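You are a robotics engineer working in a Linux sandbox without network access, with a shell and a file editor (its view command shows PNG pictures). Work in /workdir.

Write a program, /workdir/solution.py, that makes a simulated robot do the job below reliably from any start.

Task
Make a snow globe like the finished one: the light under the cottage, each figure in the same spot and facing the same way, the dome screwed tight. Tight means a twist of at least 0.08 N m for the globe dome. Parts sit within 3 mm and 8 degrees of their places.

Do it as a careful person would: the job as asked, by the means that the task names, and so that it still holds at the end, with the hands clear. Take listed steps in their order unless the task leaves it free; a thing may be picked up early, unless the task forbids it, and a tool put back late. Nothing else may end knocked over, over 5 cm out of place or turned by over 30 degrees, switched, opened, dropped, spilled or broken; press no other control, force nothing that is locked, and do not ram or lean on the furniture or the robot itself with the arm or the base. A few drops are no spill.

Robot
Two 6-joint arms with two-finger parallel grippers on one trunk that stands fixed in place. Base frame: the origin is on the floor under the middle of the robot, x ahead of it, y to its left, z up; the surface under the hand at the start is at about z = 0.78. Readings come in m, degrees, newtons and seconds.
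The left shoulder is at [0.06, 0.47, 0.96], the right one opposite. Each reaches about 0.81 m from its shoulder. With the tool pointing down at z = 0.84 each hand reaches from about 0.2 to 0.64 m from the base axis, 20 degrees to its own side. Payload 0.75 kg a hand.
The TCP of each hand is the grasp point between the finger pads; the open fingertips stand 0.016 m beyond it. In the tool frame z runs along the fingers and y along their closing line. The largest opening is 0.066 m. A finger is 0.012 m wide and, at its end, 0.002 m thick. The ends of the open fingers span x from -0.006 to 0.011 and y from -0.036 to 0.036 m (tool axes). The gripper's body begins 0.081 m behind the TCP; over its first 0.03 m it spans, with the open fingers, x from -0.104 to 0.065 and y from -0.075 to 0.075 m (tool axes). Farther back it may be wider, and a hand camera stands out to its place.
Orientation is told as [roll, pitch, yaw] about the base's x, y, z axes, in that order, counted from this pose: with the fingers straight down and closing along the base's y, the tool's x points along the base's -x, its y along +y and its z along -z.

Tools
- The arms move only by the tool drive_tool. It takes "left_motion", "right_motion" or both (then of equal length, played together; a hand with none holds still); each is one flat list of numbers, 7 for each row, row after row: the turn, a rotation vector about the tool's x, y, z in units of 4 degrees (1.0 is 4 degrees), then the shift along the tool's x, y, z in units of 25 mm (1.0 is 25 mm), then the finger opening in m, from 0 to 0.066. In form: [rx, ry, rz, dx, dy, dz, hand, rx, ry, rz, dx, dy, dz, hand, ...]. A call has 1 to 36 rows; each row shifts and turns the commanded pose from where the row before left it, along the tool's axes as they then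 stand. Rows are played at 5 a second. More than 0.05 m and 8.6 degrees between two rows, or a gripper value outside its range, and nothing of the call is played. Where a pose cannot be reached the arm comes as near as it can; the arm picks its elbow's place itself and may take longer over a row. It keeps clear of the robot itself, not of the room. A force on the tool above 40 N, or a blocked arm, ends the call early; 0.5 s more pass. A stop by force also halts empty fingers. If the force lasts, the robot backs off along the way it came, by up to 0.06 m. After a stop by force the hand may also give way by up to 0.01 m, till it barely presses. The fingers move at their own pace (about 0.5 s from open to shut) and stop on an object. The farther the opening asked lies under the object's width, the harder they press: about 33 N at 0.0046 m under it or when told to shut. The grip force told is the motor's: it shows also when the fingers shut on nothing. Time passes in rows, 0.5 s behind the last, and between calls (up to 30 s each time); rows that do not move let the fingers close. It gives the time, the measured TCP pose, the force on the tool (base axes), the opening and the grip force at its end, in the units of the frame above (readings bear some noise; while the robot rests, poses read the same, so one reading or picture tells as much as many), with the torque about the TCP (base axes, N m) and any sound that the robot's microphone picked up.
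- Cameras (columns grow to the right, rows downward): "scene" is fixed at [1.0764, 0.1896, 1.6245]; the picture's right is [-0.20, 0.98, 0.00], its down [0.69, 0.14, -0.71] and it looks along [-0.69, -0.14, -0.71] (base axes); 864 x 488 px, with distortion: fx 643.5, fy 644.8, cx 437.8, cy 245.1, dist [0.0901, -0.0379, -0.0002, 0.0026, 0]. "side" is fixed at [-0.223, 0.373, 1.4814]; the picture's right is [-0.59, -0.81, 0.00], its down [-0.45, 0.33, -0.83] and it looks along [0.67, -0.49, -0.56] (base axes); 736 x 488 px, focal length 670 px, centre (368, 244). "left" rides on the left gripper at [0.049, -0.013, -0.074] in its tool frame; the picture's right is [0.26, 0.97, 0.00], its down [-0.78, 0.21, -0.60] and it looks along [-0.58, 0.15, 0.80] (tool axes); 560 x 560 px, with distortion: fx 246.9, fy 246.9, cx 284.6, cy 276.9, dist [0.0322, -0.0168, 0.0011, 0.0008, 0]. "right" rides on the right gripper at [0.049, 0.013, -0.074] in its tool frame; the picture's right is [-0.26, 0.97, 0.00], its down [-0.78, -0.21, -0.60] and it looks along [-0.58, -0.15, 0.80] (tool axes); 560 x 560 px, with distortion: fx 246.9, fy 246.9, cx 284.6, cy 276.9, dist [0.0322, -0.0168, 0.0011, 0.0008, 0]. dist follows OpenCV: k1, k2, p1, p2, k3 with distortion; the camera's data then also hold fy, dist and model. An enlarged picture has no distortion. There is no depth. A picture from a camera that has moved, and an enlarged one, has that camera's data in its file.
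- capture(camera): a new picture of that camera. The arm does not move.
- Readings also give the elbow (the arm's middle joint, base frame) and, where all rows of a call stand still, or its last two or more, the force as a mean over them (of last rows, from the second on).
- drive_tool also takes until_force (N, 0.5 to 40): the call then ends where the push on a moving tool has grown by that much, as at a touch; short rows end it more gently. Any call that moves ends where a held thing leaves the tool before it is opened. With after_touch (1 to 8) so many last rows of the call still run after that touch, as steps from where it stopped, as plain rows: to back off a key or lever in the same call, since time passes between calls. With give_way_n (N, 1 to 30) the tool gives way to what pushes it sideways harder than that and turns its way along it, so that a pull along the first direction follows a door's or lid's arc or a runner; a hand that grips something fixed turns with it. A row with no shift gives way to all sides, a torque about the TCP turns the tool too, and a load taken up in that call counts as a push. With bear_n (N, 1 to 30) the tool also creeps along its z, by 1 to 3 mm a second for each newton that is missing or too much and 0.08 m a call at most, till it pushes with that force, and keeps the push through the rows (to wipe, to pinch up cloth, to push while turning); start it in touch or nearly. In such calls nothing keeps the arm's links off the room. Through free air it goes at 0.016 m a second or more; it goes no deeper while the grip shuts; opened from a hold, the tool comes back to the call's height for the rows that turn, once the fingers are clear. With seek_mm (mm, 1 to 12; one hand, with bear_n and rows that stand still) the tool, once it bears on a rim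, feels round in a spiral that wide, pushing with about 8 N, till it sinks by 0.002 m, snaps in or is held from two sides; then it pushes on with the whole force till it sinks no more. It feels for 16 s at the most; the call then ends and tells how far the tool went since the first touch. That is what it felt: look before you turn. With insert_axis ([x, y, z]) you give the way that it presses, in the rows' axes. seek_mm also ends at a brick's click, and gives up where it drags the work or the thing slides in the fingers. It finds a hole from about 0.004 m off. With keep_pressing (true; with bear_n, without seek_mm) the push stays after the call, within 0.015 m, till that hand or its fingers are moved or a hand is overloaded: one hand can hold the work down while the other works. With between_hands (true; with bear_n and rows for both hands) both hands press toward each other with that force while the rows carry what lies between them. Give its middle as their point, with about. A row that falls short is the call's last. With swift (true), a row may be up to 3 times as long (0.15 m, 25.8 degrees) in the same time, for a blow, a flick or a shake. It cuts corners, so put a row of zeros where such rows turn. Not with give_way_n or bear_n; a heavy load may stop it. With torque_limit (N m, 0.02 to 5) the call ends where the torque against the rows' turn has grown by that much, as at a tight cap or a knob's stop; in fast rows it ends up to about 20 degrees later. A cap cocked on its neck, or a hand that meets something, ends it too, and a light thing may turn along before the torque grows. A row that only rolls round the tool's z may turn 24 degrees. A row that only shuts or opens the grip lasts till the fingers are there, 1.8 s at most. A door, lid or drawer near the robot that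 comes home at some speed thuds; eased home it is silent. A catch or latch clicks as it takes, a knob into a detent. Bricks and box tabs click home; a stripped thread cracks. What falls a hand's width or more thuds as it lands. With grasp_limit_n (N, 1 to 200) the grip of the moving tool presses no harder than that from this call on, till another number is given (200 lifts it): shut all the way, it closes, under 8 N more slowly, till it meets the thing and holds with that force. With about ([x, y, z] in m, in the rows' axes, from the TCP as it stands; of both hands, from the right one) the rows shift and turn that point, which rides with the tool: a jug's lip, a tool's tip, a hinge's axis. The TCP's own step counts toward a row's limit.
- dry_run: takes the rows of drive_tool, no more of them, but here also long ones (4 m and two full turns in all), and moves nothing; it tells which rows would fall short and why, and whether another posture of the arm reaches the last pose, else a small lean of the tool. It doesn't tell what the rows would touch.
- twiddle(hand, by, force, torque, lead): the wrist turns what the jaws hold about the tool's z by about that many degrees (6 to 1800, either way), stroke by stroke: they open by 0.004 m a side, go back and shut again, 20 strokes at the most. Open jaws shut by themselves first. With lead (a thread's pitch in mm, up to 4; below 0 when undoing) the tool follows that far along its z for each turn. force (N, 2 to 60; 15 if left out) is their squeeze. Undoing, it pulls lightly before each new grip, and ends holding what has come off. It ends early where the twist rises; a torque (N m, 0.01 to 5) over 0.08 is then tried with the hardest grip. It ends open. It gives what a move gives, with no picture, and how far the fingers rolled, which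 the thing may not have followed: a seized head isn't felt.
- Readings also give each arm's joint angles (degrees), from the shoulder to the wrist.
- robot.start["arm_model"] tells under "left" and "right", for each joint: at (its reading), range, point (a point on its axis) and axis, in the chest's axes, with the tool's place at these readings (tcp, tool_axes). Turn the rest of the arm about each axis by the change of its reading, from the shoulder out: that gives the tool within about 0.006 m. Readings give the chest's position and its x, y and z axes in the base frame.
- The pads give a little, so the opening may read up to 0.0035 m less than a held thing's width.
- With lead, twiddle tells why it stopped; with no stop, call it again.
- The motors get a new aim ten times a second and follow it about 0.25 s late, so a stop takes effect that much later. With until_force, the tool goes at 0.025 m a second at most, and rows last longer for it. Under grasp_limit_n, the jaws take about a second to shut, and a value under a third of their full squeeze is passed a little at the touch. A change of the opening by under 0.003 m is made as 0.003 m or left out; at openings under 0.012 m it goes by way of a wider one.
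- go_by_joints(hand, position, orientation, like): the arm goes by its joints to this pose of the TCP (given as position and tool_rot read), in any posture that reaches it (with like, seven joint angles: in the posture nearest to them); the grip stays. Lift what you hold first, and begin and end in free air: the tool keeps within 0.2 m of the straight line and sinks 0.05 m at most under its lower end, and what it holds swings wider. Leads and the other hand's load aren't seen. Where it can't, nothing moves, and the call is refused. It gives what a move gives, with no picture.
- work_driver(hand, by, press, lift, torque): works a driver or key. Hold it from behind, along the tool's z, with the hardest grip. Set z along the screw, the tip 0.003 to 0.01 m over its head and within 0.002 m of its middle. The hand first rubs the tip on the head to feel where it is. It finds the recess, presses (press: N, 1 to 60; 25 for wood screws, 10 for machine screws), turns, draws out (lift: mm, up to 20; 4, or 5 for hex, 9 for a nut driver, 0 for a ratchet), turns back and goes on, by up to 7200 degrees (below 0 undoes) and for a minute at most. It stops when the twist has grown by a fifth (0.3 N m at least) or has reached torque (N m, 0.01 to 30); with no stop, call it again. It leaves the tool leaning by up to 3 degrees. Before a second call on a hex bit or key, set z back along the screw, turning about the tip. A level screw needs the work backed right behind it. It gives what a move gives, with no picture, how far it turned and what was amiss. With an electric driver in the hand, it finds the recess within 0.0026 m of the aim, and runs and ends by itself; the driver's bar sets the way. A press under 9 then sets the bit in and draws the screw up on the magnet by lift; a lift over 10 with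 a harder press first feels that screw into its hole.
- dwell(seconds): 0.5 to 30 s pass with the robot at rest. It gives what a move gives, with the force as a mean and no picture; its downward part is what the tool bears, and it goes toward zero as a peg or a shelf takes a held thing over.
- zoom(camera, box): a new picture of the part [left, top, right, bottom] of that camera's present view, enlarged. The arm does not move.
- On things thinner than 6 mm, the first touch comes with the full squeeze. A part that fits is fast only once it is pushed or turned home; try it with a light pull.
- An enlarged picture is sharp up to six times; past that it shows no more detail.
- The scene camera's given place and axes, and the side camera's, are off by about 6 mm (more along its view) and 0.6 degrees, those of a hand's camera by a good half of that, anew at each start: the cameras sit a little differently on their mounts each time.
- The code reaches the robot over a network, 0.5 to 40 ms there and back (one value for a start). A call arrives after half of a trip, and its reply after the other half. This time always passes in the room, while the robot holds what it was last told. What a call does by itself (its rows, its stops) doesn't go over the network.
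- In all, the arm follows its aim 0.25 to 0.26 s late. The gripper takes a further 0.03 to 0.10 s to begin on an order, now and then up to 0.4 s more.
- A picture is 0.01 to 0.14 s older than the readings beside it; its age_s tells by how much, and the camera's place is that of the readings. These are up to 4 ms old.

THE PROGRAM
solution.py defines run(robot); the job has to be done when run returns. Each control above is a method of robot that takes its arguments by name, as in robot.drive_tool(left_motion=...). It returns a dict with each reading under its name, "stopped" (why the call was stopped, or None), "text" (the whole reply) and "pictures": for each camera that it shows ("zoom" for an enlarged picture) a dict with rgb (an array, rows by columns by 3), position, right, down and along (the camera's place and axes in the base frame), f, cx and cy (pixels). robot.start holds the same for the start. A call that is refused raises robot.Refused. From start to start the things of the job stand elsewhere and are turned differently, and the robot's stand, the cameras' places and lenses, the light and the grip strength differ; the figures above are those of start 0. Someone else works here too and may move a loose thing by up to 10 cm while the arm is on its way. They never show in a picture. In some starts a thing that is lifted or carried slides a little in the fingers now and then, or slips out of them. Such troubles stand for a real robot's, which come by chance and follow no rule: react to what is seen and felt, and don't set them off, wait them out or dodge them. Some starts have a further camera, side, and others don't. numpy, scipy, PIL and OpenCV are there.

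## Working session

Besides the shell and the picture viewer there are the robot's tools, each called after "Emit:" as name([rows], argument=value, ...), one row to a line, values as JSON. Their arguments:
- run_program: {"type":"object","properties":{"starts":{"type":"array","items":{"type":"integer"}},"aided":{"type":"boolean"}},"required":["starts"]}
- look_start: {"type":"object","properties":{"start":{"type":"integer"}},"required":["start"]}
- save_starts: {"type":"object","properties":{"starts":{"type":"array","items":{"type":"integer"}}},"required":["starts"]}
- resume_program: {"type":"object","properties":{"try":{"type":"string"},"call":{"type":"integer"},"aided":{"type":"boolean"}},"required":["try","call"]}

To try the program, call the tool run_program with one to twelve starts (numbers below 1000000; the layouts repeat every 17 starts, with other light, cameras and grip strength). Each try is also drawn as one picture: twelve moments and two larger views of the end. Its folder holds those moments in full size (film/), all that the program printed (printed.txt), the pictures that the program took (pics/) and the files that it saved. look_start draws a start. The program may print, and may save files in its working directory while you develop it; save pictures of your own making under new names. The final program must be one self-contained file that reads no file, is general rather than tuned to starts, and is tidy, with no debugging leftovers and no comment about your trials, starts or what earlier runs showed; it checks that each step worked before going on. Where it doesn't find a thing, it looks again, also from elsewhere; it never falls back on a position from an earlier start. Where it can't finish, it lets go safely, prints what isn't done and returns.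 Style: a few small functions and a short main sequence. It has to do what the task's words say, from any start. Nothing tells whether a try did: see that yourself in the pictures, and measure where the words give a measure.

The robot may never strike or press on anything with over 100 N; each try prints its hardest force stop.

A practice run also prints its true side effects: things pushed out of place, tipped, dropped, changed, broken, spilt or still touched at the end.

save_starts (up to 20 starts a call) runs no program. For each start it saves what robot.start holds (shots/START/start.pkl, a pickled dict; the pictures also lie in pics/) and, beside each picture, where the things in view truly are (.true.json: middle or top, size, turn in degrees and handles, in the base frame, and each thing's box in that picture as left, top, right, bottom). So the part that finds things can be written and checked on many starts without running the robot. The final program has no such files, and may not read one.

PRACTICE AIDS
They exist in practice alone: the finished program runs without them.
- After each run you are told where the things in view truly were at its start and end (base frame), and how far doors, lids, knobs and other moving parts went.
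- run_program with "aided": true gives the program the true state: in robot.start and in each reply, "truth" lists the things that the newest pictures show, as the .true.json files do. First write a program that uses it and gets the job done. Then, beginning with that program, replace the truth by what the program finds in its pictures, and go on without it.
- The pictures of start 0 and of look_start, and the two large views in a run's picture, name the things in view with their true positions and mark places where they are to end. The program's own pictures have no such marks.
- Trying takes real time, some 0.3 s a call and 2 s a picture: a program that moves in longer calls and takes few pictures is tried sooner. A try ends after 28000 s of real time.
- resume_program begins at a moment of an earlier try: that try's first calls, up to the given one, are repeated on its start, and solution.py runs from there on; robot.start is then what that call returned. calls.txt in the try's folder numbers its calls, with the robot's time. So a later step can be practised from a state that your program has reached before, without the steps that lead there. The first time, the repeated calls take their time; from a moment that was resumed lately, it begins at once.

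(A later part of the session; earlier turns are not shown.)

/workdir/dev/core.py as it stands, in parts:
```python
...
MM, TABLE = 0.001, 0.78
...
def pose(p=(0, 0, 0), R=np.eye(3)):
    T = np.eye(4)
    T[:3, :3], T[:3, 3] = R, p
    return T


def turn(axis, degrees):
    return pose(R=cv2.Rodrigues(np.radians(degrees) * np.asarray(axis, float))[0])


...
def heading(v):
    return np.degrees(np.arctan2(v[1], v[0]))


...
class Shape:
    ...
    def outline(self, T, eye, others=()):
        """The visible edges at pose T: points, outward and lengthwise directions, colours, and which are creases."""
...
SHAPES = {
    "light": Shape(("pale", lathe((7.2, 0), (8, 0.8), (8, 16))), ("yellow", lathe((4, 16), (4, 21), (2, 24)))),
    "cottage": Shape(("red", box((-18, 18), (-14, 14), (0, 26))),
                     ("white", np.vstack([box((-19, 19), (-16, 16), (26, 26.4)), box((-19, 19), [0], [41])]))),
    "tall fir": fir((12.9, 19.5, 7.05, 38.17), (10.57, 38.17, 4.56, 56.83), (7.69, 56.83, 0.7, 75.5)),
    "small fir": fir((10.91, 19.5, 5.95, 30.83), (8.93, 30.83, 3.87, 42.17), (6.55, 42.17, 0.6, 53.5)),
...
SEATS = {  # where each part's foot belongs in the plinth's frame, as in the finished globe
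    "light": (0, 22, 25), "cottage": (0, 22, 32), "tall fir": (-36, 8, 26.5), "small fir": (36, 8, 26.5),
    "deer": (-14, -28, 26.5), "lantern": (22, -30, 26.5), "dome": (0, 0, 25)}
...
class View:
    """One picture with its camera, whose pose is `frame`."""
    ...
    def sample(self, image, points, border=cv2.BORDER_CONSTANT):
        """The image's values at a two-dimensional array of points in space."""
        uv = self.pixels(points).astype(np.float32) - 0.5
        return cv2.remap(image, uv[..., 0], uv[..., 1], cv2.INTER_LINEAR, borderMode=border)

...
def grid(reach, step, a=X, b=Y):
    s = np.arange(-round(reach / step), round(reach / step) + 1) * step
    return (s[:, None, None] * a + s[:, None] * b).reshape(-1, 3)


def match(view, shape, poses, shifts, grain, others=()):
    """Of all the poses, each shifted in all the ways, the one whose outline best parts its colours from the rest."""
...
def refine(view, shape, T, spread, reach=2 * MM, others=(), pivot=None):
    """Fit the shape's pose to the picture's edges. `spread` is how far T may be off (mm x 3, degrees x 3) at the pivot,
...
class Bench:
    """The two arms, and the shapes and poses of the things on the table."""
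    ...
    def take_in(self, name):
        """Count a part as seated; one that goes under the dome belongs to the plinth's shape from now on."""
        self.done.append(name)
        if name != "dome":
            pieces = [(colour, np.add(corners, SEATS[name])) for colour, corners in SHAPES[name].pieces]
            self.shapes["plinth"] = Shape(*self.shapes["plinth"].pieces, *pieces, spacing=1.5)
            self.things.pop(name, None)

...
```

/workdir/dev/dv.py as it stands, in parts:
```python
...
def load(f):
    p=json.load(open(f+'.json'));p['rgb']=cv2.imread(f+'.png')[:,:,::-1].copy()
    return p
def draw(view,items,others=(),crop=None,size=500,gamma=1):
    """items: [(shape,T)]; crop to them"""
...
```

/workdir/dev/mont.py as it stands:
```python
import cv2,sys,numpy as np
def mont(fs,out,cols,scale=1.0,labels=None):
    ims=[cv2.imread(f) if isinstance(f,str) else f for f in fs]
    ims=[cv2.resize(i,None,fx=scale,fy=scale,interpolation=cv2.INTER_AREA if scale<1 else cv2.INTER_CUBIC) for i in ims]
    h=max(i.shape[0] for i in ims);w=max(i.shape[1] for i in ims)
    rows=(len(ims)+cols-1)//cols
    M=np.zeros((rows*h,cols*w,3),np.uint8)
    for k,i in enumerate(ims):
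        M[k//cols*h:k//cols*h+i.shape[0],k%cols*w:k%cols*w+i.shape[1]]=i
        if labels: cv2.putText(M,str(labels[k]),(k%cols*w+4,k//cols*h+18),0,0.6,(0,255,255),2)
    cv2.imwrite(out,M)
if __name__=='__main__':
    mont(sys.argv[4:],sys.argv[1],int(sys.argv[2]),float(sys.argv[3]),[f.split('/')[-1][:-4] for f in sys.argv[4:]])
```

Emit:
run_program(starts=[0,1,2,3,4,5,6,7,8,9,10,11], aided=true)

```text
start 0: the program ran to its end; ended at 0 s after 2 calls; force stops 0; side effects: none; picture: runs/062_start0/film.png
truly, at the start (base frame, m): globe plinth middle [0.499, -0.135, 0.798], turned -16.0 degrees; button light middle [0.373, -0.119, 0.792], turned -84.0 degrees; toy cottage middle [0.357, -0.195, 0.8], turned 93.0 degrees; tall fir middle [0.558, 0.003, 0.818], turned -49.0 degrees; small fir middle [0.426, 0.194, 0.807], turned 72.0 degrees; toy deer middle [0.362, 0.058, 0.81], turned -93.0 degrees; toy lantern middle [0.434, 0.11, 0.819], turned -93.0 degrees; globe dome middle [0.391, -0.323, 0.85], turned 7.0 degrees; figure board middle [0.397, 0.056, 0.788], turned -93.0 degrees; finished snow globe middle [0.399, -0.497, 0.863], turned -85.0 degrees; soft dusting brush middle [0.574, -0.41, 0.785], turned -87.0 degrees; flat paintbrush middle [0.609, -0.4, 0.785], turned -82.0 degrees; small sorting dish middle [0.675, -0.29, 0.793], turned -90.0 degrees; paste spatula middle [0.726, -0.106, 0.787], turned -147.0 degrees; fox card middle [0.629, 0.277, 0.781], turned -48.0 degrees; clear wrapper middle [0.637, -0.028, 0.785], its own corners [[0.603, -0.024, 0.78], [0.611, -0.049, 0.78], [0.67, -0.025, 0.78], [0.665, -0.011, 0.781]], 72% lying open
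truly, at the end (base frame, m): globe plinth middle [0.499, -0.135, 0.798], turned -16.0 degrees; button light middle [0.373, -0.119, 0.792], turned -84.0 degrees; toy cottage middle [0.357, -0.195, 0.8], turned 93.0 degrees; tall fir middle [0.558, 0.003, 0.818], turned -49.0 degrees; small fir middle [0.426, 0.194, 0.807], turned 72.0 degrees; toy deer middle [0.362, 0.058, 0.81], turned -93.0 degrees; toy lantern middle [0.434, 0.11, 0.819], turned -93.0 degrees; globe dome middle [0.391, -0.323, 0.85], turned 7.0 degrees; figure board middle [0.397, 0.056, 0.788], turned -93.0 degrees; finished snow globe middle [0.399, -0.497, 0.863], turned -85.0 degrees; soft dusting brush middle [0.574, -0.41, 0.785], turned -87.0 degrees; flat paintbrush middle [0.609, -0.4, 0.785], turned -82.0 degrees; small sorting dish middle [0.675, -0.29, 0.793], turned -90.0 degrees; paste spatula middle [0.726, -0.106, 0.787], turned -147.0 degrees; fox card middle [0.629, 0.277, 0.781], turned -48.0 degrees; clear wrapper middle [0.637, -0.028, 0.785], its own corners [[0.603, -0.024, 0.78], [0.611, -0.049, 0.78], [0.67, -0.025, 0.78], [0.665, -0.011, 0.781]], 72% lying open

start 1: the program ran to its end; ended at 0 s after 2 calls; force stops 0; side effects: none; picture: runs/062_start1/film.png
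truly, at the start (base frame, m): globe plinth middle [0.428, -0.128, 0.798], turned -92.0 degrees; button light middle [0.292, -0.185, 0.792], turned 124.0 degrees; toy cottage middle [0.356, -0.009, 0.816], turned 164.0 degrees; tall fir middle [0.482, -0.025, 0.818], turned -92.0 degrees; small fir middle [0.419, 0.087, 0.807], turned -104.0 degrees; toy deer middle [0.282, 0.046, 0.81], turned -91.0 degrees; toy lantern middle [0.353, 0.1, 0.819], turned -91.0 degrees; globe dome middle [0.396, -0.314, 0.85], turned -113.0 degrees; figure board middle [0.317, 0.046, 0.788], turned -91.0 degrees; finished snow globe middle [0.367, -0.495, 0.863], turned -106.0 degrees; soft dusting brush middle [0.524, -0.41, 0.785], turned -87.0 degrees; small sorting dish middle [0.625, -0.29, 0.793], turned -90.0 degrees; paste spatula middle [0.676, -0.106, 0.787], turned -147.0 degrees; flat paintbrush middle [0.559, -0.4, 0.785], turned -82.0 degrees; clear wrapper middle [0.587, -0.028, 0.785], its own corners [[0.553, -0.024, 0.78], [0.561, -0.048, 0.78], [0.62, -0.025, 0.78], [0.615, -0.011, 0.781]], 72% lying open; fox card middle [0.579, 0.277, 0.781], turned -48.0 degrees
truly, at the end (base frame, m): globe plinth middle [0.428, -0.128, 0.798], turned -92.0 degrees; button light middle [0.292, -0.185, 0.792], turned 124.0 degrees; toy cottage middle [0.356, -0.009, 0.816], turned 164.0 degrees; tall fir middle [0.482, -0.025, 0.818], turned -92.0 degrees; small fir middle [0.419, 0.087, 0.807], turned -104.0 degrees; toy deer middle [0.282, 0.046, 0.81], turned -91.0 degrees; toy lantern middle [0.353, 0.1, 0.819], turned -91.0 degrees; globe dome middle [0.396, -0.314, 0.85], turned -113.0 degrees; figure board middle [0.317, 0.046, 0.788], turned -91.0 degrees; finished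 snow globe middle [0.367, -0.495, 0.863], turned -106.0 degrees; soft dusting brush middle [0.524, -0.41, 0.785], turned -87.0 degrees; small sorting dish middle [0.625, -0.29, 0.793], turned -90.0 degrees; paste spatula middle [0.676, -0.106, 0.787], turned -147.0 degrees; flat paintbrush middle [0.559, -0.4, 0.785], turned -82.0 degrees; clear wrapper middle [0.587, -0.028, 0.785], its own corners [[0.553, -0.024, 0.78], [0.561, -0.048, 0.78], [0.62, -0.025, 0.78], [0.615, -0.011, 0.781]], 72% lying open; fox card middle [0.579, 0.277, 0.781], turned -48.0 degrees

start 2: the program ran to its end; ended at 0 s after 2 calls; force stops 0; side effects: none; picture: runs/062_start2/film.png
truly, at the start (base frame, m): globe plinth middle [0.489, -0.247, 0.798], turned -113.0 degrees; button light middle [0.468, 0.052, 0.792], turned -103.0 degrees; toy cottage middle [0.355, 0.048, 0.8], turned 28.0 degrees; tall fir middle [0.364, -0.167, 0.818], turned -7.0 degrees; small fir middle [0.39, -0.402, 0.807], turned 33.0 degrees; toy deer middle [0.415, -0.051, 0.81], turned -90.0 degrees; toy lantern middle [0.485, 0.005, 0.819], turned -90.0 degrees; globe dome middle [0.511, -0.416, 0.85], turned -90.0 degrees; greeting card middle [0.68, 0.53, 0.78], turned -84.0 degrees; patterned paper sheet middle [0.7, 0.705, 0.78], its own corners [[0.64, 0.774, 0.78], [0.631, 0.645, 0.78], [0.76, 0.635, 0.78], [0.77, 0.765, 0.78]], 100% lying open; finished snow globe middle [0.454, -0.564, 0.863], turned -91.0 degrees; figure board middle [0.45, -0.05, 0.788], turned -90.0 degrees; foam tape roll middle [0.699, 0.359, 0.785], turned -90.0 degrees
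truly, at the end (base frame, m): globe plinth middle [0.489, -0.247, 0.798], turned -113.0 degrees; button light middle [0.468, 0.052, 0.792], turned -103.0 degrees; toy cottage middle [0.355, 0.048, 0.8], turned 28.0 degrees; tall fir middle [0.364, -0.167, 0.818], turned -7.0 degrees; small fir middle [0.39, -0.402, 0.807], turned 33.0 degrees; toy deer middle [0.415, -0.051, 0.81], turned -90.0 degrees; toy lantern middle [0.485, 0.005, 0.819], turned -90.0 degrees; globe dome middle [0.511, -0.416, 0.85], turned -90.0 degrees; greeting card middle [0.68, 0.53, 0.78], turned -84.0 degrees; patterned paper sheet middle [0.7, 0.705, 0.78], its own corners [[0.64, 0.774, 0.78], [0.631, 0.645, 0.78], [0.76, 0.635, 0.78], [0.77, 0.765, 0.78]], 100% lying open; finished snow globe middle [0.454, -0.564, 0.863], turned -91.0 degrees; figure board middle [0.45, -0.05, 0.788], turned -90.0 degrees; foam tape roll middle [0.699, 0.359, 0.785], turned -90.0 degrees

start 3: the program ran to its end; ended at 0 s after 2 calls; force stops 0; side effects: none; picture: runs/062_start3/film.png
truly, at the start (base frame, m): globe plinth middle [0.365, -0.176, 0.798], turned 180.0 degrees; button light middle [0.481, -0.04, 0.792], turned 101.0 degrees; toy cottage middle [0.472, 0.112, 0.8], turned -68.0 degrees; tall fir middle [0.409, 0.251, 0.818], turned -139.0 degrees; small fir middle [0.461, -0.266, 0.807], turned -163.0 degrees; toy deer middle [0.312, 0.027, 0.81], turned -88.0 degrees; toy lantern middle [0.38, 0.085, 0.819], turned -88.0 degrees; globe dome middle [0.345, -0.337, 0.85], turned -13.0 degrees; figure board middle [0.347, 0.029, 0.788], turned -88.0 degrees; finished snow globe middle [0.327, -0.503, 0.863], turned -85.0 degrees; soft dusting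 brush middle [0.524, -0.41, 0.785], turned -87.0 degrees; clear wrapper middle [0.587, -0.028, 0.785], its own corners [[0.553, -0.024, 0.78], [0.561, -0.048, 0.78], [0.62, -0.025, 0.78], [0.615, -0.011, 0.781]], 72% lying open; flat paintbrush middle [0.559, -0.4, 0.785], turned -82.0 degrees; small sorting dish middle [0.625, -0.29, 0.793], turned -90.0 degrees; paste spatula middle [0.676, -0.106, 0.787], turned -147.0 degrees; fox card middle [0.579, 0.277, 0.781], turned -48.0 degrees
truly, at the end (base frame, m): globe plinth middle [0.365, -0.176, 0.798], turned 180.0 degrees; button light middle [0.481, -0.04, 0.792], turned 101.0 degrees; toy cottage middle [0.472, 0.112, 0.8], turned -68.0 degrees; tall fir middle [0.409, 0.251, 0.818], turned -139.0 degrees; small fir middle [0.461, -0.266, 0.807], turned -163.0 degrees; toy deer middle [0.312, 0.027, 0.81], turned -88.0 degrees; toy lantern middle [0.38, 0.085, 0.819], turned -88.0 degrees; globe dome middle [0.345, -0.337, 0.85], turned -13.0 degrees; figure board middle [0.347, 0.029, 0.788], turned -88.0 degrees; finished snow globe middle [0.327, -0.503, 0.863], turned -85.0 degrees; soft dusting brush middle [0.524, -0.41, 0.785], turned -87.0 degrees; clear wrapper middle [0.587, -0.028, 0.785], its own corners [[0.553, -0.024, 0.78], [0.561, -0.048, 0.78], [0.62, -0.025, 0.78], [0.615, -0.011, 0.781]], 72% lying open; flat paintbrush middle [0.559, -0.4, 0.785], turned -82.0 degrees; small sorting dish middle [0.625, -0.29, 0.793], turned -90.0 degrees; paste spatula middle [0.676, -0.106, 0.787], turned -147.0 degrees; fox card middle [0.579, 0.277, 0.781], turned -48.0 degrees

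start 4: the program crashed; ended at 0 s after 1 calls; force stops 0; side effects: none; picture: runs/062_start4/film.png
truly, at the start (base frame, m): globe plinth middle [0.38, -0.177, 0.798], turned -93.0 degrees; button light middle [0.461, -0.064, 0.792], turned 61.0 degrees; toy cottage middle [0.368, 0.146, 0.8], turned -46.0 degrees; tall fir middle [0.502, -0.263, 0.818], turned -57.0 degrees; small fir middle [0.513, -0.187, 0.807], turned 140.0 degrees; toy deer middle [0.332, 0.012, 0.81], turned -89.0 degrees; toy lantern middle [0.401, 0.069, 0.819], turned -89.0 degrees; globe dome middle [0.334, -0.36, 0.85], turned 131.0 degrees; figure board middle [0.367, 0.013, 0.788], turned -89.0 degrees; fox card middle [0.579, 0.227, 0.781], turned -48.0 degrees; clear wrapper middle [0.587, -0.078, 0.785], its own corners [[0.553, -0.074, 0.78], [0.561, -0.099, 0.78], [0.62, -0.075, 0.78], [0.615, -0.061, 0.781]], 72% lying open; paste spatula middle [0.676, -0.156, 0.787], turned -147.0 degrees; frosted paper sprig middle [0.604, 0.251, 0.78], turned 45.0 degrees; small sorting dish middle [0.625, -0.34, 0.793], turned -90.0 degrees; paper deer cutout middle [0.627, 0.232, 0.781], turned 23.0 degrees; soft dusting brush middle [0.524, -0.46, 0.785], turned -87.0 degrees
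truly, at the end (base frame, m): globe plinth middle [0.38, -0.177, 0.798], turned -93.0 degrees; button light middle [0.461, -0.064, 0.792], turned 61.0 degrees; toy cottage middle [0.368, 0.146, 0.8], turned -46.0 degrees; tall fir middle [0.502, -0.263, 0.818], turned -57.0 degrees; small fir middle [0.513, -0.187, 0.807], turned 140.0 degrees; toy deer middle [0.332, 0.012, 0.81], turned -89.0 degrees; toy lantern middle [0.401, 0.069, 0.819], turned -89.0 degrees; globe dome middle [0.334, -0.36, 0.85], turned 131.0 degrees; figure board middle [0.367, 0.013, 0.788], turned -89.0 degrees; fox card middle [0.579, 0.227, 0.781], turned -48.0 degrees; clear wrapper middle [0.587, -0.078, 0.785], its own corners [[0.553, -0.074, 0.78], [0.561, -0.099, 0.78], [0.62, -0.075, 0.78], [0.615, -0.061, 0.781]], 72% lying open; paste spatula middle [0.676, -0.156, 0.787], turned -147.0 degrees; frosted paper sprig middle [0.604, 0.251, 0.78], turned 45.0 degrees; small sorting dish middle [0.625, -0.34, 0.793], turned -90.0 degrees; paper deer cutout middle [0.627, 0.232, 0.781], turned 23.0 degrees; soft dusting brush middle [0.524, -0.46, 0.785], turned -87.0 degrees
Traceback (most recent call last):
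  File "solution.py", line 7, in run
    t=T['finished snow globe']
      ~^^^^^^^^^^^^^^^^^^^^^^^
KeyError: 'finished snow globe'

start 5: the program ran to its end; ended at 0 s after 2 calls; force stops 0; side effects: none; picture: runs/062_start5/film.png
truly, at the start (base frame, m): globe plinth middle [0.477, -0.115, 0.798], turned 102.0 degrees; button light middle [0.316, -0.174, 0.792], turned 172.0 degrees; toy cottage middle [0.497, 0.074, 0.8], turned -76.0 degrees; tall fir middle [0.336, -0.048, 0.818], turned -103.0 degrees; small fir middle [0.464, 0.205, 0.807], turned 8.0 degrees; toy deer middle [0.343, 0.081, 0.81], turned -85.0 degrees; toy lantern middle [0.408, 0.143, 0.819], turned -85.0 degrees; globe dome middle [0.362, -0.274, 0.85], turned -89.0 degrees; figure board middle [0.378, 0.085, 0.788], turned -85.0 degrees; clear wrapper middle [0.637, 0.022, 0.785], its own corners [[0.603, 0.026, 0.78], [0.611, 0.002, 0.78], [0.67, 0.025, 0.78], [0.665, 0.039, 0.781]], 72% lying open; paste spatula middle [0.726, -0.056, 0.787], turned -147.0 degrees; finished snow globe middle [0.456, -0.433, 0.863], turned -76.0 degrees; soft dusting brush middle [0.574, -0.36, 0.785], turned -87.0 degrees; small sorting dish middle [0.675, -0.24, 0.793], turned -90.0 degrees; flat paintbrush middle [0.609, -0.35, 0.785], turned -82.0 degrees; fine paintbrush middle [0.7, 0.0, 0.783], turned 23.0 degrees
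truly, at the end (base frame, m): globe plinth middle [0.477, -0.115, 0.798], turned 102.0 degrees; button light middle [0.316, -0.174, 0.792], turned 172.0 degrees; toy cottage middle [0.497, 0.074, 0.8], turned -76.0 degrees; tall fir middle [0.336, -0.048, 0.818], turned -103.0 degrees; small fir middle [0.464, 0.205, 0.807], turned 8.0 degrees; toy deer middle [0.343, 0.081, 0.81], turned -85.0 degrees; toy lantern middle [0.408, 0.143, 0.819], turned -85.0 degrees; globe dome middle [0.362, -0.274, 0.85], turned -89.0 degrees; figure board middle [0.378, 0.085, 0.788], turned -85.0 degrees; clear wrapper middle [0.637, 0.022, 0.785], its own corners [[0.603, 0.026, 0.78], [0.611, 0.002, 0.78], [0.67, 0.025, 0.78], [0.665, 0.039, 0.781]], 72% lying open; paste spatula middle [0.726, -0.056, 0.787], turned -147.0 degrees; finished snow globe middle [0.456, -0.433, 0.863], turned -76.0 degrees; soft dusting brush middle [0.574, -0.36, 0.785], turned -87.0 degrees; small sorting dish middle [0.675, -0.24, 0.793], turned -90.0 degrees; flat paintbrush middle [0.609, -0.35, 0.785], turned -82.0 degrees; fine paintbrush middle [0.7, 0.0, 0.783], turned 23.0 degrees

start 6: the program ran to its end; ended at 0 s after 2 calls; force stops 0; side effects: none; picture: runs/062_start6/film.png
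truly, at the start (base frame, m): globe plinth middle [0.4, -0.074, 0.798], turned 89.0 degrees; button light middle [0.287, -0.053, 0.792], turned 14.0 degrees; toy cottage middle [0.234, 0.103, 0.8], turned -37.0 degrees; tall fir middle [0.509, -0.009, 0.818], turned 168.0 degrees; small fir middle [0.548, 0.124, 0.807], turned 142.0 degrees; toy deer middle [0.301, 0.1, 0.81], turned -92.0 degrees; toy lantern middle [0.373, 0.153, 0.819], turned -92.0 degrees; globe dome middle [0.369, -0.263, 0.85], turned 134.0 degrees; figure board middle [0.336, 0.1, 0.788], turned -92.0 degrees; clear wrapper middle [0.587, 0.022, 0.785], its own corners [[0.553, 0.026, 0.78], [0.561, 0.001, 0.78], [0.62, 0.025, 0.78], [0.615, 0.039, 0.781]], 72% lying open; finished snow globe middle [0.375, -0.444, 0.863], turned -77.0 degrees; paste spatula middle [0.676, -0.056, 0.787], turned -147.0 degrees
truly, at the end (base frame, m): globe plinth middle [0.4, -0.074, 0.798], turned 89.0 degrees; button light middle [0.287, -0.053, 0.792], turned 14.0 degrees; toy cottage middle [0.234, 0.103, 0.8], turned -37.0 degrees; tall fir middle [0.509, -0.009, 0.818], turned 168.0 degrees; small fir middle [0.548, 0.124, 0.807], turned 142.0 degrees; toy deer middle [0.301, 0.1, 0.81], turned -92.0 degrees; toy lantern middle [0.373, 0.153, 0.819], turned -92.0 degrees; globe dome middle [0.369, -0.263, 0.85], turned 134.0 degrees; figure board middle [0.336, 0.1, 0.788], turned -92.0 degrees; clear wrapper middle [0.587, 0.022, 0.785], its own corners [[0.553, 0.026, 0.78], [0.561, 0.001, 0.78], [0.62, 0.025, 0.78], [0.615, 0.039, 0.781]], 72% lying open; finished snow globe middle [0.375, -0.444, 0.863], turned -77.0 degrees; paste spatula middle [0.676, -0.056, 0.787], turned -147.0 degrees

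start 7: the program crashed; ended at 0 s after 1 calls; force stops 0; side effects: none; picture: runs/062_start7/film.png
truly, at the start (base frame, m): globe plinth middle [0.367, -0.137, 0.798], turned -1.0 degrees; button light middle [0.441, 0.123, 0.792], turned -54.0 degrees; toy cottage middle [0.468, 0.074, 0.8], turned -61.0 degrees; tall fir middle [0.348, 0.186, 0.818], turned 105.0 degrees; small fir middle [0.31, 0.254, 0.807], turned 114.0 degrees; toy deer middle [0.315, 0.049, 0.81], turned -90.0 degrees; toy lantern middle [0.385, 0.105, 0.819], turned -90.0 degrees; globe dome middle [0.394, -0.308, 0.85], turned -71.0 degrees; figure board middle [0.35, 0.05, 0.788], turned -90.0 degrees; fox card middle [0.579, 0.277, 0.781], turned -48.0 degrees; clear wrapper middle [0.587, -0.028, 0.785], its own corners [[0.553, -0.024, 0.78], [0.561, -0.048, 0.78], [0.62, -0.025, 0.78], [0.615, -0.011, 0.781]], 72% lying open; frosted paper sprig middle [0.604, 0.301, 0.78], turned 45.0 degrees; paper deer cutout middle [0.627, 0.282, 0.781], turned 23.0 degrees; paper hat cutout middle [0.576, 0.378, 0.781], turned 101.0 degrees; paste spatula middle [0.676, -0.106, 0.787], turned -147.0 degrees; fine paintbrush middle [0.65, -0.05, 0.783], turned 23.0 degrees
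truly, at the end (base frame, m): globe plinth middle [0.367, -0.137, 0.798], turned -1.0 degrees; button light middle [0.441, 0.123, 0.792], turned -54.0 degrees; toy cottage middle [0.468, 0.074, 0.8], turned -61.0 degrees; tall fir middle [0.348, 0.186, 0.818], turned 105.0 degrees; small fir middle [0.31, 0.254, 0.807], turned 114.0 degrees; toy deer middle [0.315, 0.049, 0.81], turned -90.0 degrees; toy lantern middle [0.385, 0.105, 0.819], turned -90.0 degrees; globe dome middle [0.394, -0.308, 0.85], turned -71.0 degrees; figure board middle [0.35, 0.05, 0.788], turned -90.0 degrees; fox card middle [0.579, 0.277, 0.781], turned -48.0 degrees; clear wrapper middle [0.587, -0.028, 0.785], its own corners [[0.553, -0.024, 0.78], [0.561, -0.048, 0.78], [0.62, -0.025, 0.78], [0.615, -0.011, 0.781]], 72% lying open; frosted paper sprig middle [0.604, 0.301, 0.78], turned 45.0 degrees; paper deer cutout middle [0.627, 0.282, 0.781], turned 23.0 degrees; paper hat cutout middle [0.576, 0.378, 0.781], turned 101.0 degrees; paste spatula middle [0.676, -0.106, 0.787], turned -147.0 degrees; fine paintbrush middle [0.65, -0.05, 0.783], turned 23.0 degrees
Traceback (most recent call last):
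  File "solution.py", line 7, in run
    t=T['finished snow globe']
      ~^^^^^^^^^^^^^^^^^^^^^^^
KeyError: 'finished snow globe'

start 8: the program ran to its end; ended at 0 s after 2 calls; force stops 0; side effects: none; picture: runs/062_start8/film.png
truly, at the start (base frame, m): globe plinth middle [0.491, -0.079, 0.798], turned -86.0 degrees; button light middle [0.364, 0.091, 0.792], turned -138.0 degrees; toy cottage middle [0.511, 0.065, 0.816], turned 50.0 degrees; tall fir middle [0.615, 0.081, 0.818], turned 163.0 degrees; small fir middle [0.435, -0.216, 0.807], turned -156.0 degrees; toy deer middle [0.421, 0.117, 0.81], turned -91.0 degrees; toy lantern middle [0.492, 0.172, 0.819], turned -91.0 degrees; globe dome middle [0.528, -0.245, 0.85], turned 177.0 degrees; finished snow globe middle [0.45, -0.431, 0.863], turned -71.0 degrees; figure board middle [0.456, 0.118, 0.788], turned -91.0 degrees; soft dusting brush middle [0.624, -0.36, 0.785], turned -87.0 degrees; flat paintbrush middle [0.659, -0.35, 0.785], turned -82.0 degrees; small sorting dish middle [0.725, -0.24, 0.793], turned -90.0 degrees; paste spatula middle [0.776, -0.056, 0.787], turned -147.0 degrees; clear wrapper middle [0.687, 0.022, 0.785], its own corners [[0.653, 0.026, 0.78], [0.661, 0.002, 0.78], [0.72, 0.025, 0.78], [0.715, 0.039, 0.781]], 72% lying open
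truly, at the end (base frame, m): globe plinth middle [0.491, -0.079, 0.798], turned -86.0 degrees; button light middle [0.364, 0.091, 0.792], turned -138.0 degrees; toy cottage middle [0.511, 0.065, 0.816], turned 50.0 degrees; tall fir middle [0.615, 0.081, 0.818], turned 163.0 degrees; small fir middle [0.435, -0.216, 0.807], turned -156.0 degrees; toy deer middle [0.421, 0.117, 0.81], turned -91.0 degrees; toy lantern middle [0.492, 0.172, 0.819], turned -91.0 degrees; globe dome middle [0.528, -0.245, 0.85], turned 177.0 degrees; finished snow globe middle [0.45, -0.431, 0.863], turned -71.0 degrees; figure board middle [0.456, 0.118, 0.788], turned -91.0 degrees; soft dusting brush middle [0.624, -0.36, 0.785], turned -87.0 degrees; flat paintbrush middle [0.659, -0.35, 0.785], turned -82.0 degrees; small sorting dish middle [0.725, -0.24, 0.793], turned -90.0 degrees; paste spatula middle [0.776, -0.056, 0.787], turned -147.0 degrees; clear wrapper middle [0.687, 0.022, 0.785], its own corners [[0.653, 0.026, 0.78], [0.661, 0.002, 0.78], [0.72, 0.025, 0.78], [0.715, 0.039, 0.781]], 72% lying open

start 9: the program ran to its end; ended at 0 s after 2 calls; force stops 0; side effects: none; picture: runs/062_start9/film.png
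truly, at the start (base frame, m): globe plinth middle [0.454, -0.096, 0.798], turned -86.0 degrees; button light middle [0.486, 0.132, 0.792], turned -5.0 degrees; toy cottage middle [0.492, 0.195, 0.8], turned -84.0 degrees; tall fir middle [0.347, 0.251, 0.818], turned -164.0 degrees; small fir middle [0.321, -0.024, 0.807], turned -10.0 degrees; toy deer middle [0.365, 0.099, 0.81], turned -90.0 degrees; toy lantern middle [0.435, 0.155, 0.819], turned -90.0 degrees; globe dome middle [0.446, -0.275, 0.85], turned -111.0 degrees; figure board middle [0.4, 0.1, 0.788], turned -90.0 degrees; finished snow globe middle [0.46, -0.457, 0.863], turned -95.0 degrees; soft dusting brush middle [0.574, -0.36, 0.785], turned -87.0 degrees; flat paintbrush middle [0.609, -0.35, 0.785], turned -82.0 degrees; small sorting dish middle [0.675, -0.24, 0.793], turned -90.0 degrees; paste spatula middle [0.726, -0.056, 0.787], turned -147.0 degrees; clear wrapper middle [0.637, 0.022, 0.785], its own corners [[0.603, 0.026, 0.78], [0.611, 0.001, 0.78], [0.67, 0.025, 0.78], [0.665, 0.039, 0.781]], 72% lying open; fine paintbrush middle [0.7, 0.0, 0.783], turned 23.0 degrees
truly, at the end (base frame, m): globe plinth middle [0.454, -0.096, 0.798], turned -86.0 degrees; button light middle [0.486, 0.132, 0.792], turned -5.0 degrees; toy cottage middle [0.492, 0.195, 0.8], turned -84.0 degrees; tall fir middle [0.347, 0.251, 0.818], turned -164.0 degrees; small fir middle [0.321, -0.024, 0.807], turned -10.0 degrees; toy deer middle [0.365, 0.099, 0.81], turned -90.0 degrees; toy lantern middle [0.435, 0.155, 0.819], turned -90.0 degrees; globe dome middle [0.446, -0.275, 0.85], turned -111.0 degrees; figure board middle [0.4, 0.1, 0.788], turned -90.0 degrees; finished snow globe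 middle [0.46, -0.457, 0.863], turned -95.0 degrees; soft dusting brush middle [0.574, -0.36, 0.785], turned -87.0 degrees; flat paintbrush middle [0.609, -0.35, 0.785], turned -82.0 degrees; small sorting dish middle [0.675, -0.24, 0.793], turned -90.0 degrees; paste spatula middle [0.726, -0.056, 0.787], turned -147.0 degrees; clear wrapper middle [0.637, 0.022, 0.785], its own corners [[0.603, 0.026, 0.78], [0.611, 0.001, 0.78], [0.67, 0.025, 0.78], [0.665, 0.039, 0.781]], 72% lying open; fine paintbrush middle [0.7, 0.0, 0.783], turned 23.0 degrees

start 10: the program crashed; ended at 0 s after 1 calls; force stops 0; side effects: none; picture: runs/062_start10/film.png
truly, at the start (base frame, m): globe plinth middle [0.322, -0.198, 0.798], turned 2.0 degrees; button light middle [0.397, 0.151, 0.792], turned 161.0 degrees; toy cottage middle [0.264, 0.118, 0.8], turned -162.0 degrees; tall fir middle [0.467, -0.021, 0.818], turned 5.0 degrees; small fir middle [0.34, -0.09, 0.807], turned 153.0 degrees; toy deer middle [0.326, 0.028, 0.81], turned -83.0 degrees; toy lantern middle [0.388, 0.092, 0.819], turned -83.0 degrees; globe dome middle [0.351, -0.389, 0.85], turned -72.0 degrees; figure board middle [0.36, 0.033, 0.788], turned -83.0 degrees; clear wrapper middle [0.587, -0.078, 0.785], its own corners [[0.553, -0.074, 0.78], [0.561, -0.099, 0.78], [0.62, -0.075, 0.78], [0.615, -0.061, 0.781]], 72% lying open; fox card middle [0.579, 0.227, 0.781], turned -48.0 degrees; fine paintbrush middle [0.65, -0.1, 0.783], turned 23.0 degrees; frosted paper sprig middle [0.604, 0.251, 0.78], turned 45.0 degrees; paper deer cutout middle [0.627, 0.232, 0.781], turned 23.0 degrees; Christmas frame middle [0.707, 0.072, 0.794], turned -86.0 degrees; paste spatula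 middle [0.676, -0.156, 0.787], turned -147.0 degrees
truly, at the end (base frame, m): globe plinth middle [0.322, -0.198, 0.798], turned 2.0 degrees; button light middle [0.397, 0.151, 0.792], turned 161.0 degrees; toy cottage middle [0.264, 0.118, 0.8], turned -162.0 degrees; tall fir middle [0.467, -0.021, 0.818], turned 5.0 degrees; small fir middle [0.34, -0.09, 0.807], turned 153.0 degrees; toy deer middle [0.326, 0.028, 0.81], turned -83.0 degrees; toy lantern middle [0.388, 0.092, 0.819], turned -83.0 degrees; globe dome middle [0.351, -0.389, 0.85], turned -72.0 degrees; figure board middle [0.36, 0.033, 0.788], turned -83.0 degrees; clear wrapper middle [0.587, -0.078, 0.785], its own corners [[0.553, -0.074, 0.78], [0.561, -0.099, 0.78], [0.62, -0.075, 0.78], [0.615, -0.061, 0.781]], 72% lying open; fox card middle [0.579, 0.227, 0.781], turned -48.0 degrees; fine paintbrush middle [0.65, -0.1, 0.783], turned 23.0 degrees; frosted paper sprig middle [0.604, 0.251, 0.78], turned 45.0 degrees; paper deer cutout middle [0.627, 0.232, 0.781], turned 23.0 degrees; Christmas frame middle [0.707, 0.072, 0.794], turned -86.0 degrees; paste spatula middle [0.676, -0.156, 0.787], turned -147.0 degrees
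Traceback (most recent call last):
  File "solution.py", line 7, in run
    t=T['finished snow globe']
      ~^^^^^^^^^^^^^^^^^^^^^^^
KeyError: 'finished snow globe'

start 11: the program crashed; ended at 0 s after 1 calls; force stops 0; side effects: none; picture: runs/062_start11/film.png
truly, at the start (base frame, m): globe plinth middle [0.352, -0.047, 0.798], turned -79.0 degrees; button light middle [0.253, 0.275, 0.792], turned -45.0 degrees; toy cottage middle [0.363, 0.119, 0.816], turned -133.0 degrees; tall fir middle [0.266, 0.146, 0.818], turned 27.0 degrees; small fir middle [0.499, 0.159, 0.807], turned -56.0 degrees; toy deer middle [0.315, 0.149, 0.81], turned -90.0 degrees; toy lantern middle [0.385, 0.205, 0.819], turned -90.0 degrees; globe dome middle [0.379, -0.213, 0.85], turned 11.0 degrees; figure board middle [0.35, 0.15, 0.788], turned -90.0 degrees; fox card middle [0.579, 0.377, 0.781], turned -48.0 degrees; frosted paper sprig middle [0.604, 0.401, 0.78], turned 45.0 degrees; clear wrapper middle [0.587, 0.072, 0.785], its own corners [[0.553, 0.076, 0.78], [0.561, 0.052, 0.78], [0.62, 0.075, 0.78], [0.615, 0.089, 0.781]], 72% lying open; paper deer cutout middle [0.627, 0.382, 0.781], turned 23.0 degrees; paste spatula middle [0.676, -0.006, 0.787], turned -147.0 degrees; paper hat cutout middle [0.576, 0.478, 0.781], turned 101.0 degrees; small sorting dish middle [0.625, -0.19, 0.793], turned -90.0 degrees
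truly, at the end (base frame, m): globe plinth middle [0.352, -0.047, 0.798], turned -79.0 degrees; button light middle [0.253, 0.275, 0.792], turned -45.0 degrees; toy cottage middle [0.363, 0.119, 0.816], turned -133.0 degrees; tall fir middle [0.266, 0.146, 0.818], turned 27.0 degrees; small fir middle [0.499, 0.159, 0.807], turned -56.0 degrees; toy deer middle [0.315, 0.149, 0.81], turned -90.0 degrees; toy lantern middle [0.385, 0.205, 0.819], turned -90.0 degrees; globe dome middle [0.379, -0.213, 0.85], turned 11.0 degrees; figure board middle [0.35, 0.15, 0.788], turned -90.0 degrees; fox card middle [0.579, 0.377, 0.781], turned -48.0 degrees; frosted paper sprig middle [0.604, 0.401, 0.78], turned 45.0 degrees; clear wrapper middle [0.587, 0.072, 0.785], its own corners [[0.553, 0.076, 0.78], [0.561, 0.052, 0.78], [0.62, 0.075, 0.78], [0.615, 0.089, 0.781]], 72% lying open; paper deer cutout middle [0.627, 0.382, 0.781], turned 23.0 degrees; paste spatula middle [0.676, -0.006, 0.787], turned -147.0 degrees; paper hat cutout middle [0.576, 0.478, 0.781], turned 101.0 degrees; small sorting dish middle [0.625, -0.19, 0.793], turned -90.0 degrees
Traceback (most recent call last):
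  File "solution.py", line 7, in run
    t=T['finished snow globe']
      ~^^^^^^^^^^^^^^^^^^^^^^^
KeyError: 'finished snow globe'
```

```bash
cd /workdir/dev; cp ../dev/core.py /tmp/core_before.py; cat > t61.py <<'F'
import sys,time
from dv import *
FIG=['cottage','tall fir','small fir','deer','lantern']
b=Bench.__new__(Bench);b.things={};b.done=[];b.doubted=collections.defaultdict(list);b.shapes=dict(SHAPES)
for n in ['light']+FIG: b.take_in(n)
ims=[];labs=[]
for f in sorted(glob.glob('../runs/*/sample.pkl')):
    t,pic=pickle.load(open(f,'rb'));view=View(pic);t0=time.process_time()
    T=pose([*t['centre'][:2],TABLE]);shape=b.shapes['plinth']
    T=match(view,shape,[T@turn(Z,a) for a in range(0,360,6)],grid(24*MM,2*MM),2.5*MM)[1]
    T=match(view,shape,[T@turn(Z,a) for a in range(-6,7,2)],grid(3*MM,MM),1.5*MM)[1]
    T,q=refine(view,shape,T,(15,15,15,.5,.5,6),2.5*MM)
    o=[]
    for spin in (0,25):
        U=T@turn(Z,spin)
        seats={n:U@pose(np.array(SEATS[n])*MM) for n in ['light']+FIG};r=[]
        for n,S in seats.items():
            others=[(SHAPES['plinth'],U)]+[(SHAPES[m],V) for m,V in seats.items() if m!=n]
            vis=len(SHAPES[n].outline(S,view.eye,others)[0])/len(SHAPES[n].outline(S,view.eye)[0])
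            c=match(view,SHAPES[n],[S],grid(1*MM,.5*MM),MM,others)[0]
            s=refine(view,SHAPES[n],S,(.5,.5,.5,.7,.7,2),MM,others)[1]
            if n!='light': r.append(f'{n[:3]} v{vis*100:.0f} c{c*100:.0f} s{s*100:.0f}')
        o.append(' | '.join(r))
    print(f.split('/')[-2],f'{q:.2f} yaw {heading(T[:,0])-t["yaw"]:.0f} {time.process_time()-t0:.1f}s\n  ',o[0],'\n   -',o[1])
    ims.append(draw(view,[(shape,T)],size=330));labs.append(f.split('start')[1][:-11])
mont(ims,'m1.png',4,1,labs)
F
python3 t61.py
```

```text
062_start0 0.54 yaw 0 5.9s
   cot v81 c71 s78 | tal v91 c66 s64 | sma v64 c58 s51 | dee v58 c42 s36 | lan v91 c68 s63 
   - cot v78 c26 s20 | tal v91 c6 s8 | sma v86 c5 s6 | dee v61 c8 s6 | lan v91 c6 s5
062_start1 0.54 yaw -0 6.5s
   cot v71 c83 s81 | tal v93 c66 s62 | sma v46 c46 s49 | dee v88 c47 s47 | lan v69 c80 s77 
   - cot v78 c21 s10 | tal v89 c8 s10 | sma v58 c6 s5 | dee v41 c16 s10 | lan v83 c4 s4
062_start2 0.09 yaw -4 6.9s
   cot v73 c17 s6 | tal v92 c32 s16 | sma v57 c6 s5 | dee v89 c19 s13 | lan v79 c12 s11 
   - cot v81 c7 s6 | tal v92 c12 s5 | sma v65 c4 s2 | dee v60 c22 s11 | lan v91 c5 s4
062_start3 0.55 yaw -0 7.0s
   cot v64 c66 s73 | tal v92 c72 s70 | sma v85 c47 s41 | dee v89 c58 s60 | lan v91 c67 s61 
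   - cot v57 c17 s11 | tal v92 c6 s5 | sma v74 c6 s3 | dee v89 c22 s10 | lan v76 c8 s11
062_start5 0.34 yaw -0 6.3s
   cot v63 c11 s24 | tal v94 c59 s62 | sma v89 c2 s2 | dee v90 c48 s46 | lan v94 c10 s20 
   - cot v67 c5 s4 | tal v95 c6 s9 | sma v84 c2 s2 | dee v89 c20 s14 | lan v88 c10 s19
062_start6 0.49 yaw -1 6.6s
   cot v75 c82 s81 | tal v90 c63 s61 | sma v53 c35 s40 | dee v82 c42 s45 | lan v67 c53 s54 
   - cot v78 c24 s9 | tal v90 c5 s4 | sma v65 c4 s3 | dee v51 c8 s4 | lan v85 c3 s2
062_start8 0.46 yaw 0 6.4s
   cot v78 c58 s62 | tal v93 c11 s43 | sma v51 c22 s55 | dee v42 c38 s41 | lan v81 c87 s77 
   - cot v78 c24 s12 | tal v89 c7 s5 | sma v75 c6 s7 | dee v44 c6 s5 | lan v66 c6 s4
062_start9 0.54 yaw -0 6.4s
   cot v75 c82 s79 | tal v90 c69 s56 | sma v51 c40 s45 | dee v82 c47 s48 | lan v58 c73 s72 
   - cot v78 c20 s12 | tal v90 c5 s6 | sma v63 c4 s4 | dee v49 c11 s8 | lan v82 c3 s3
```

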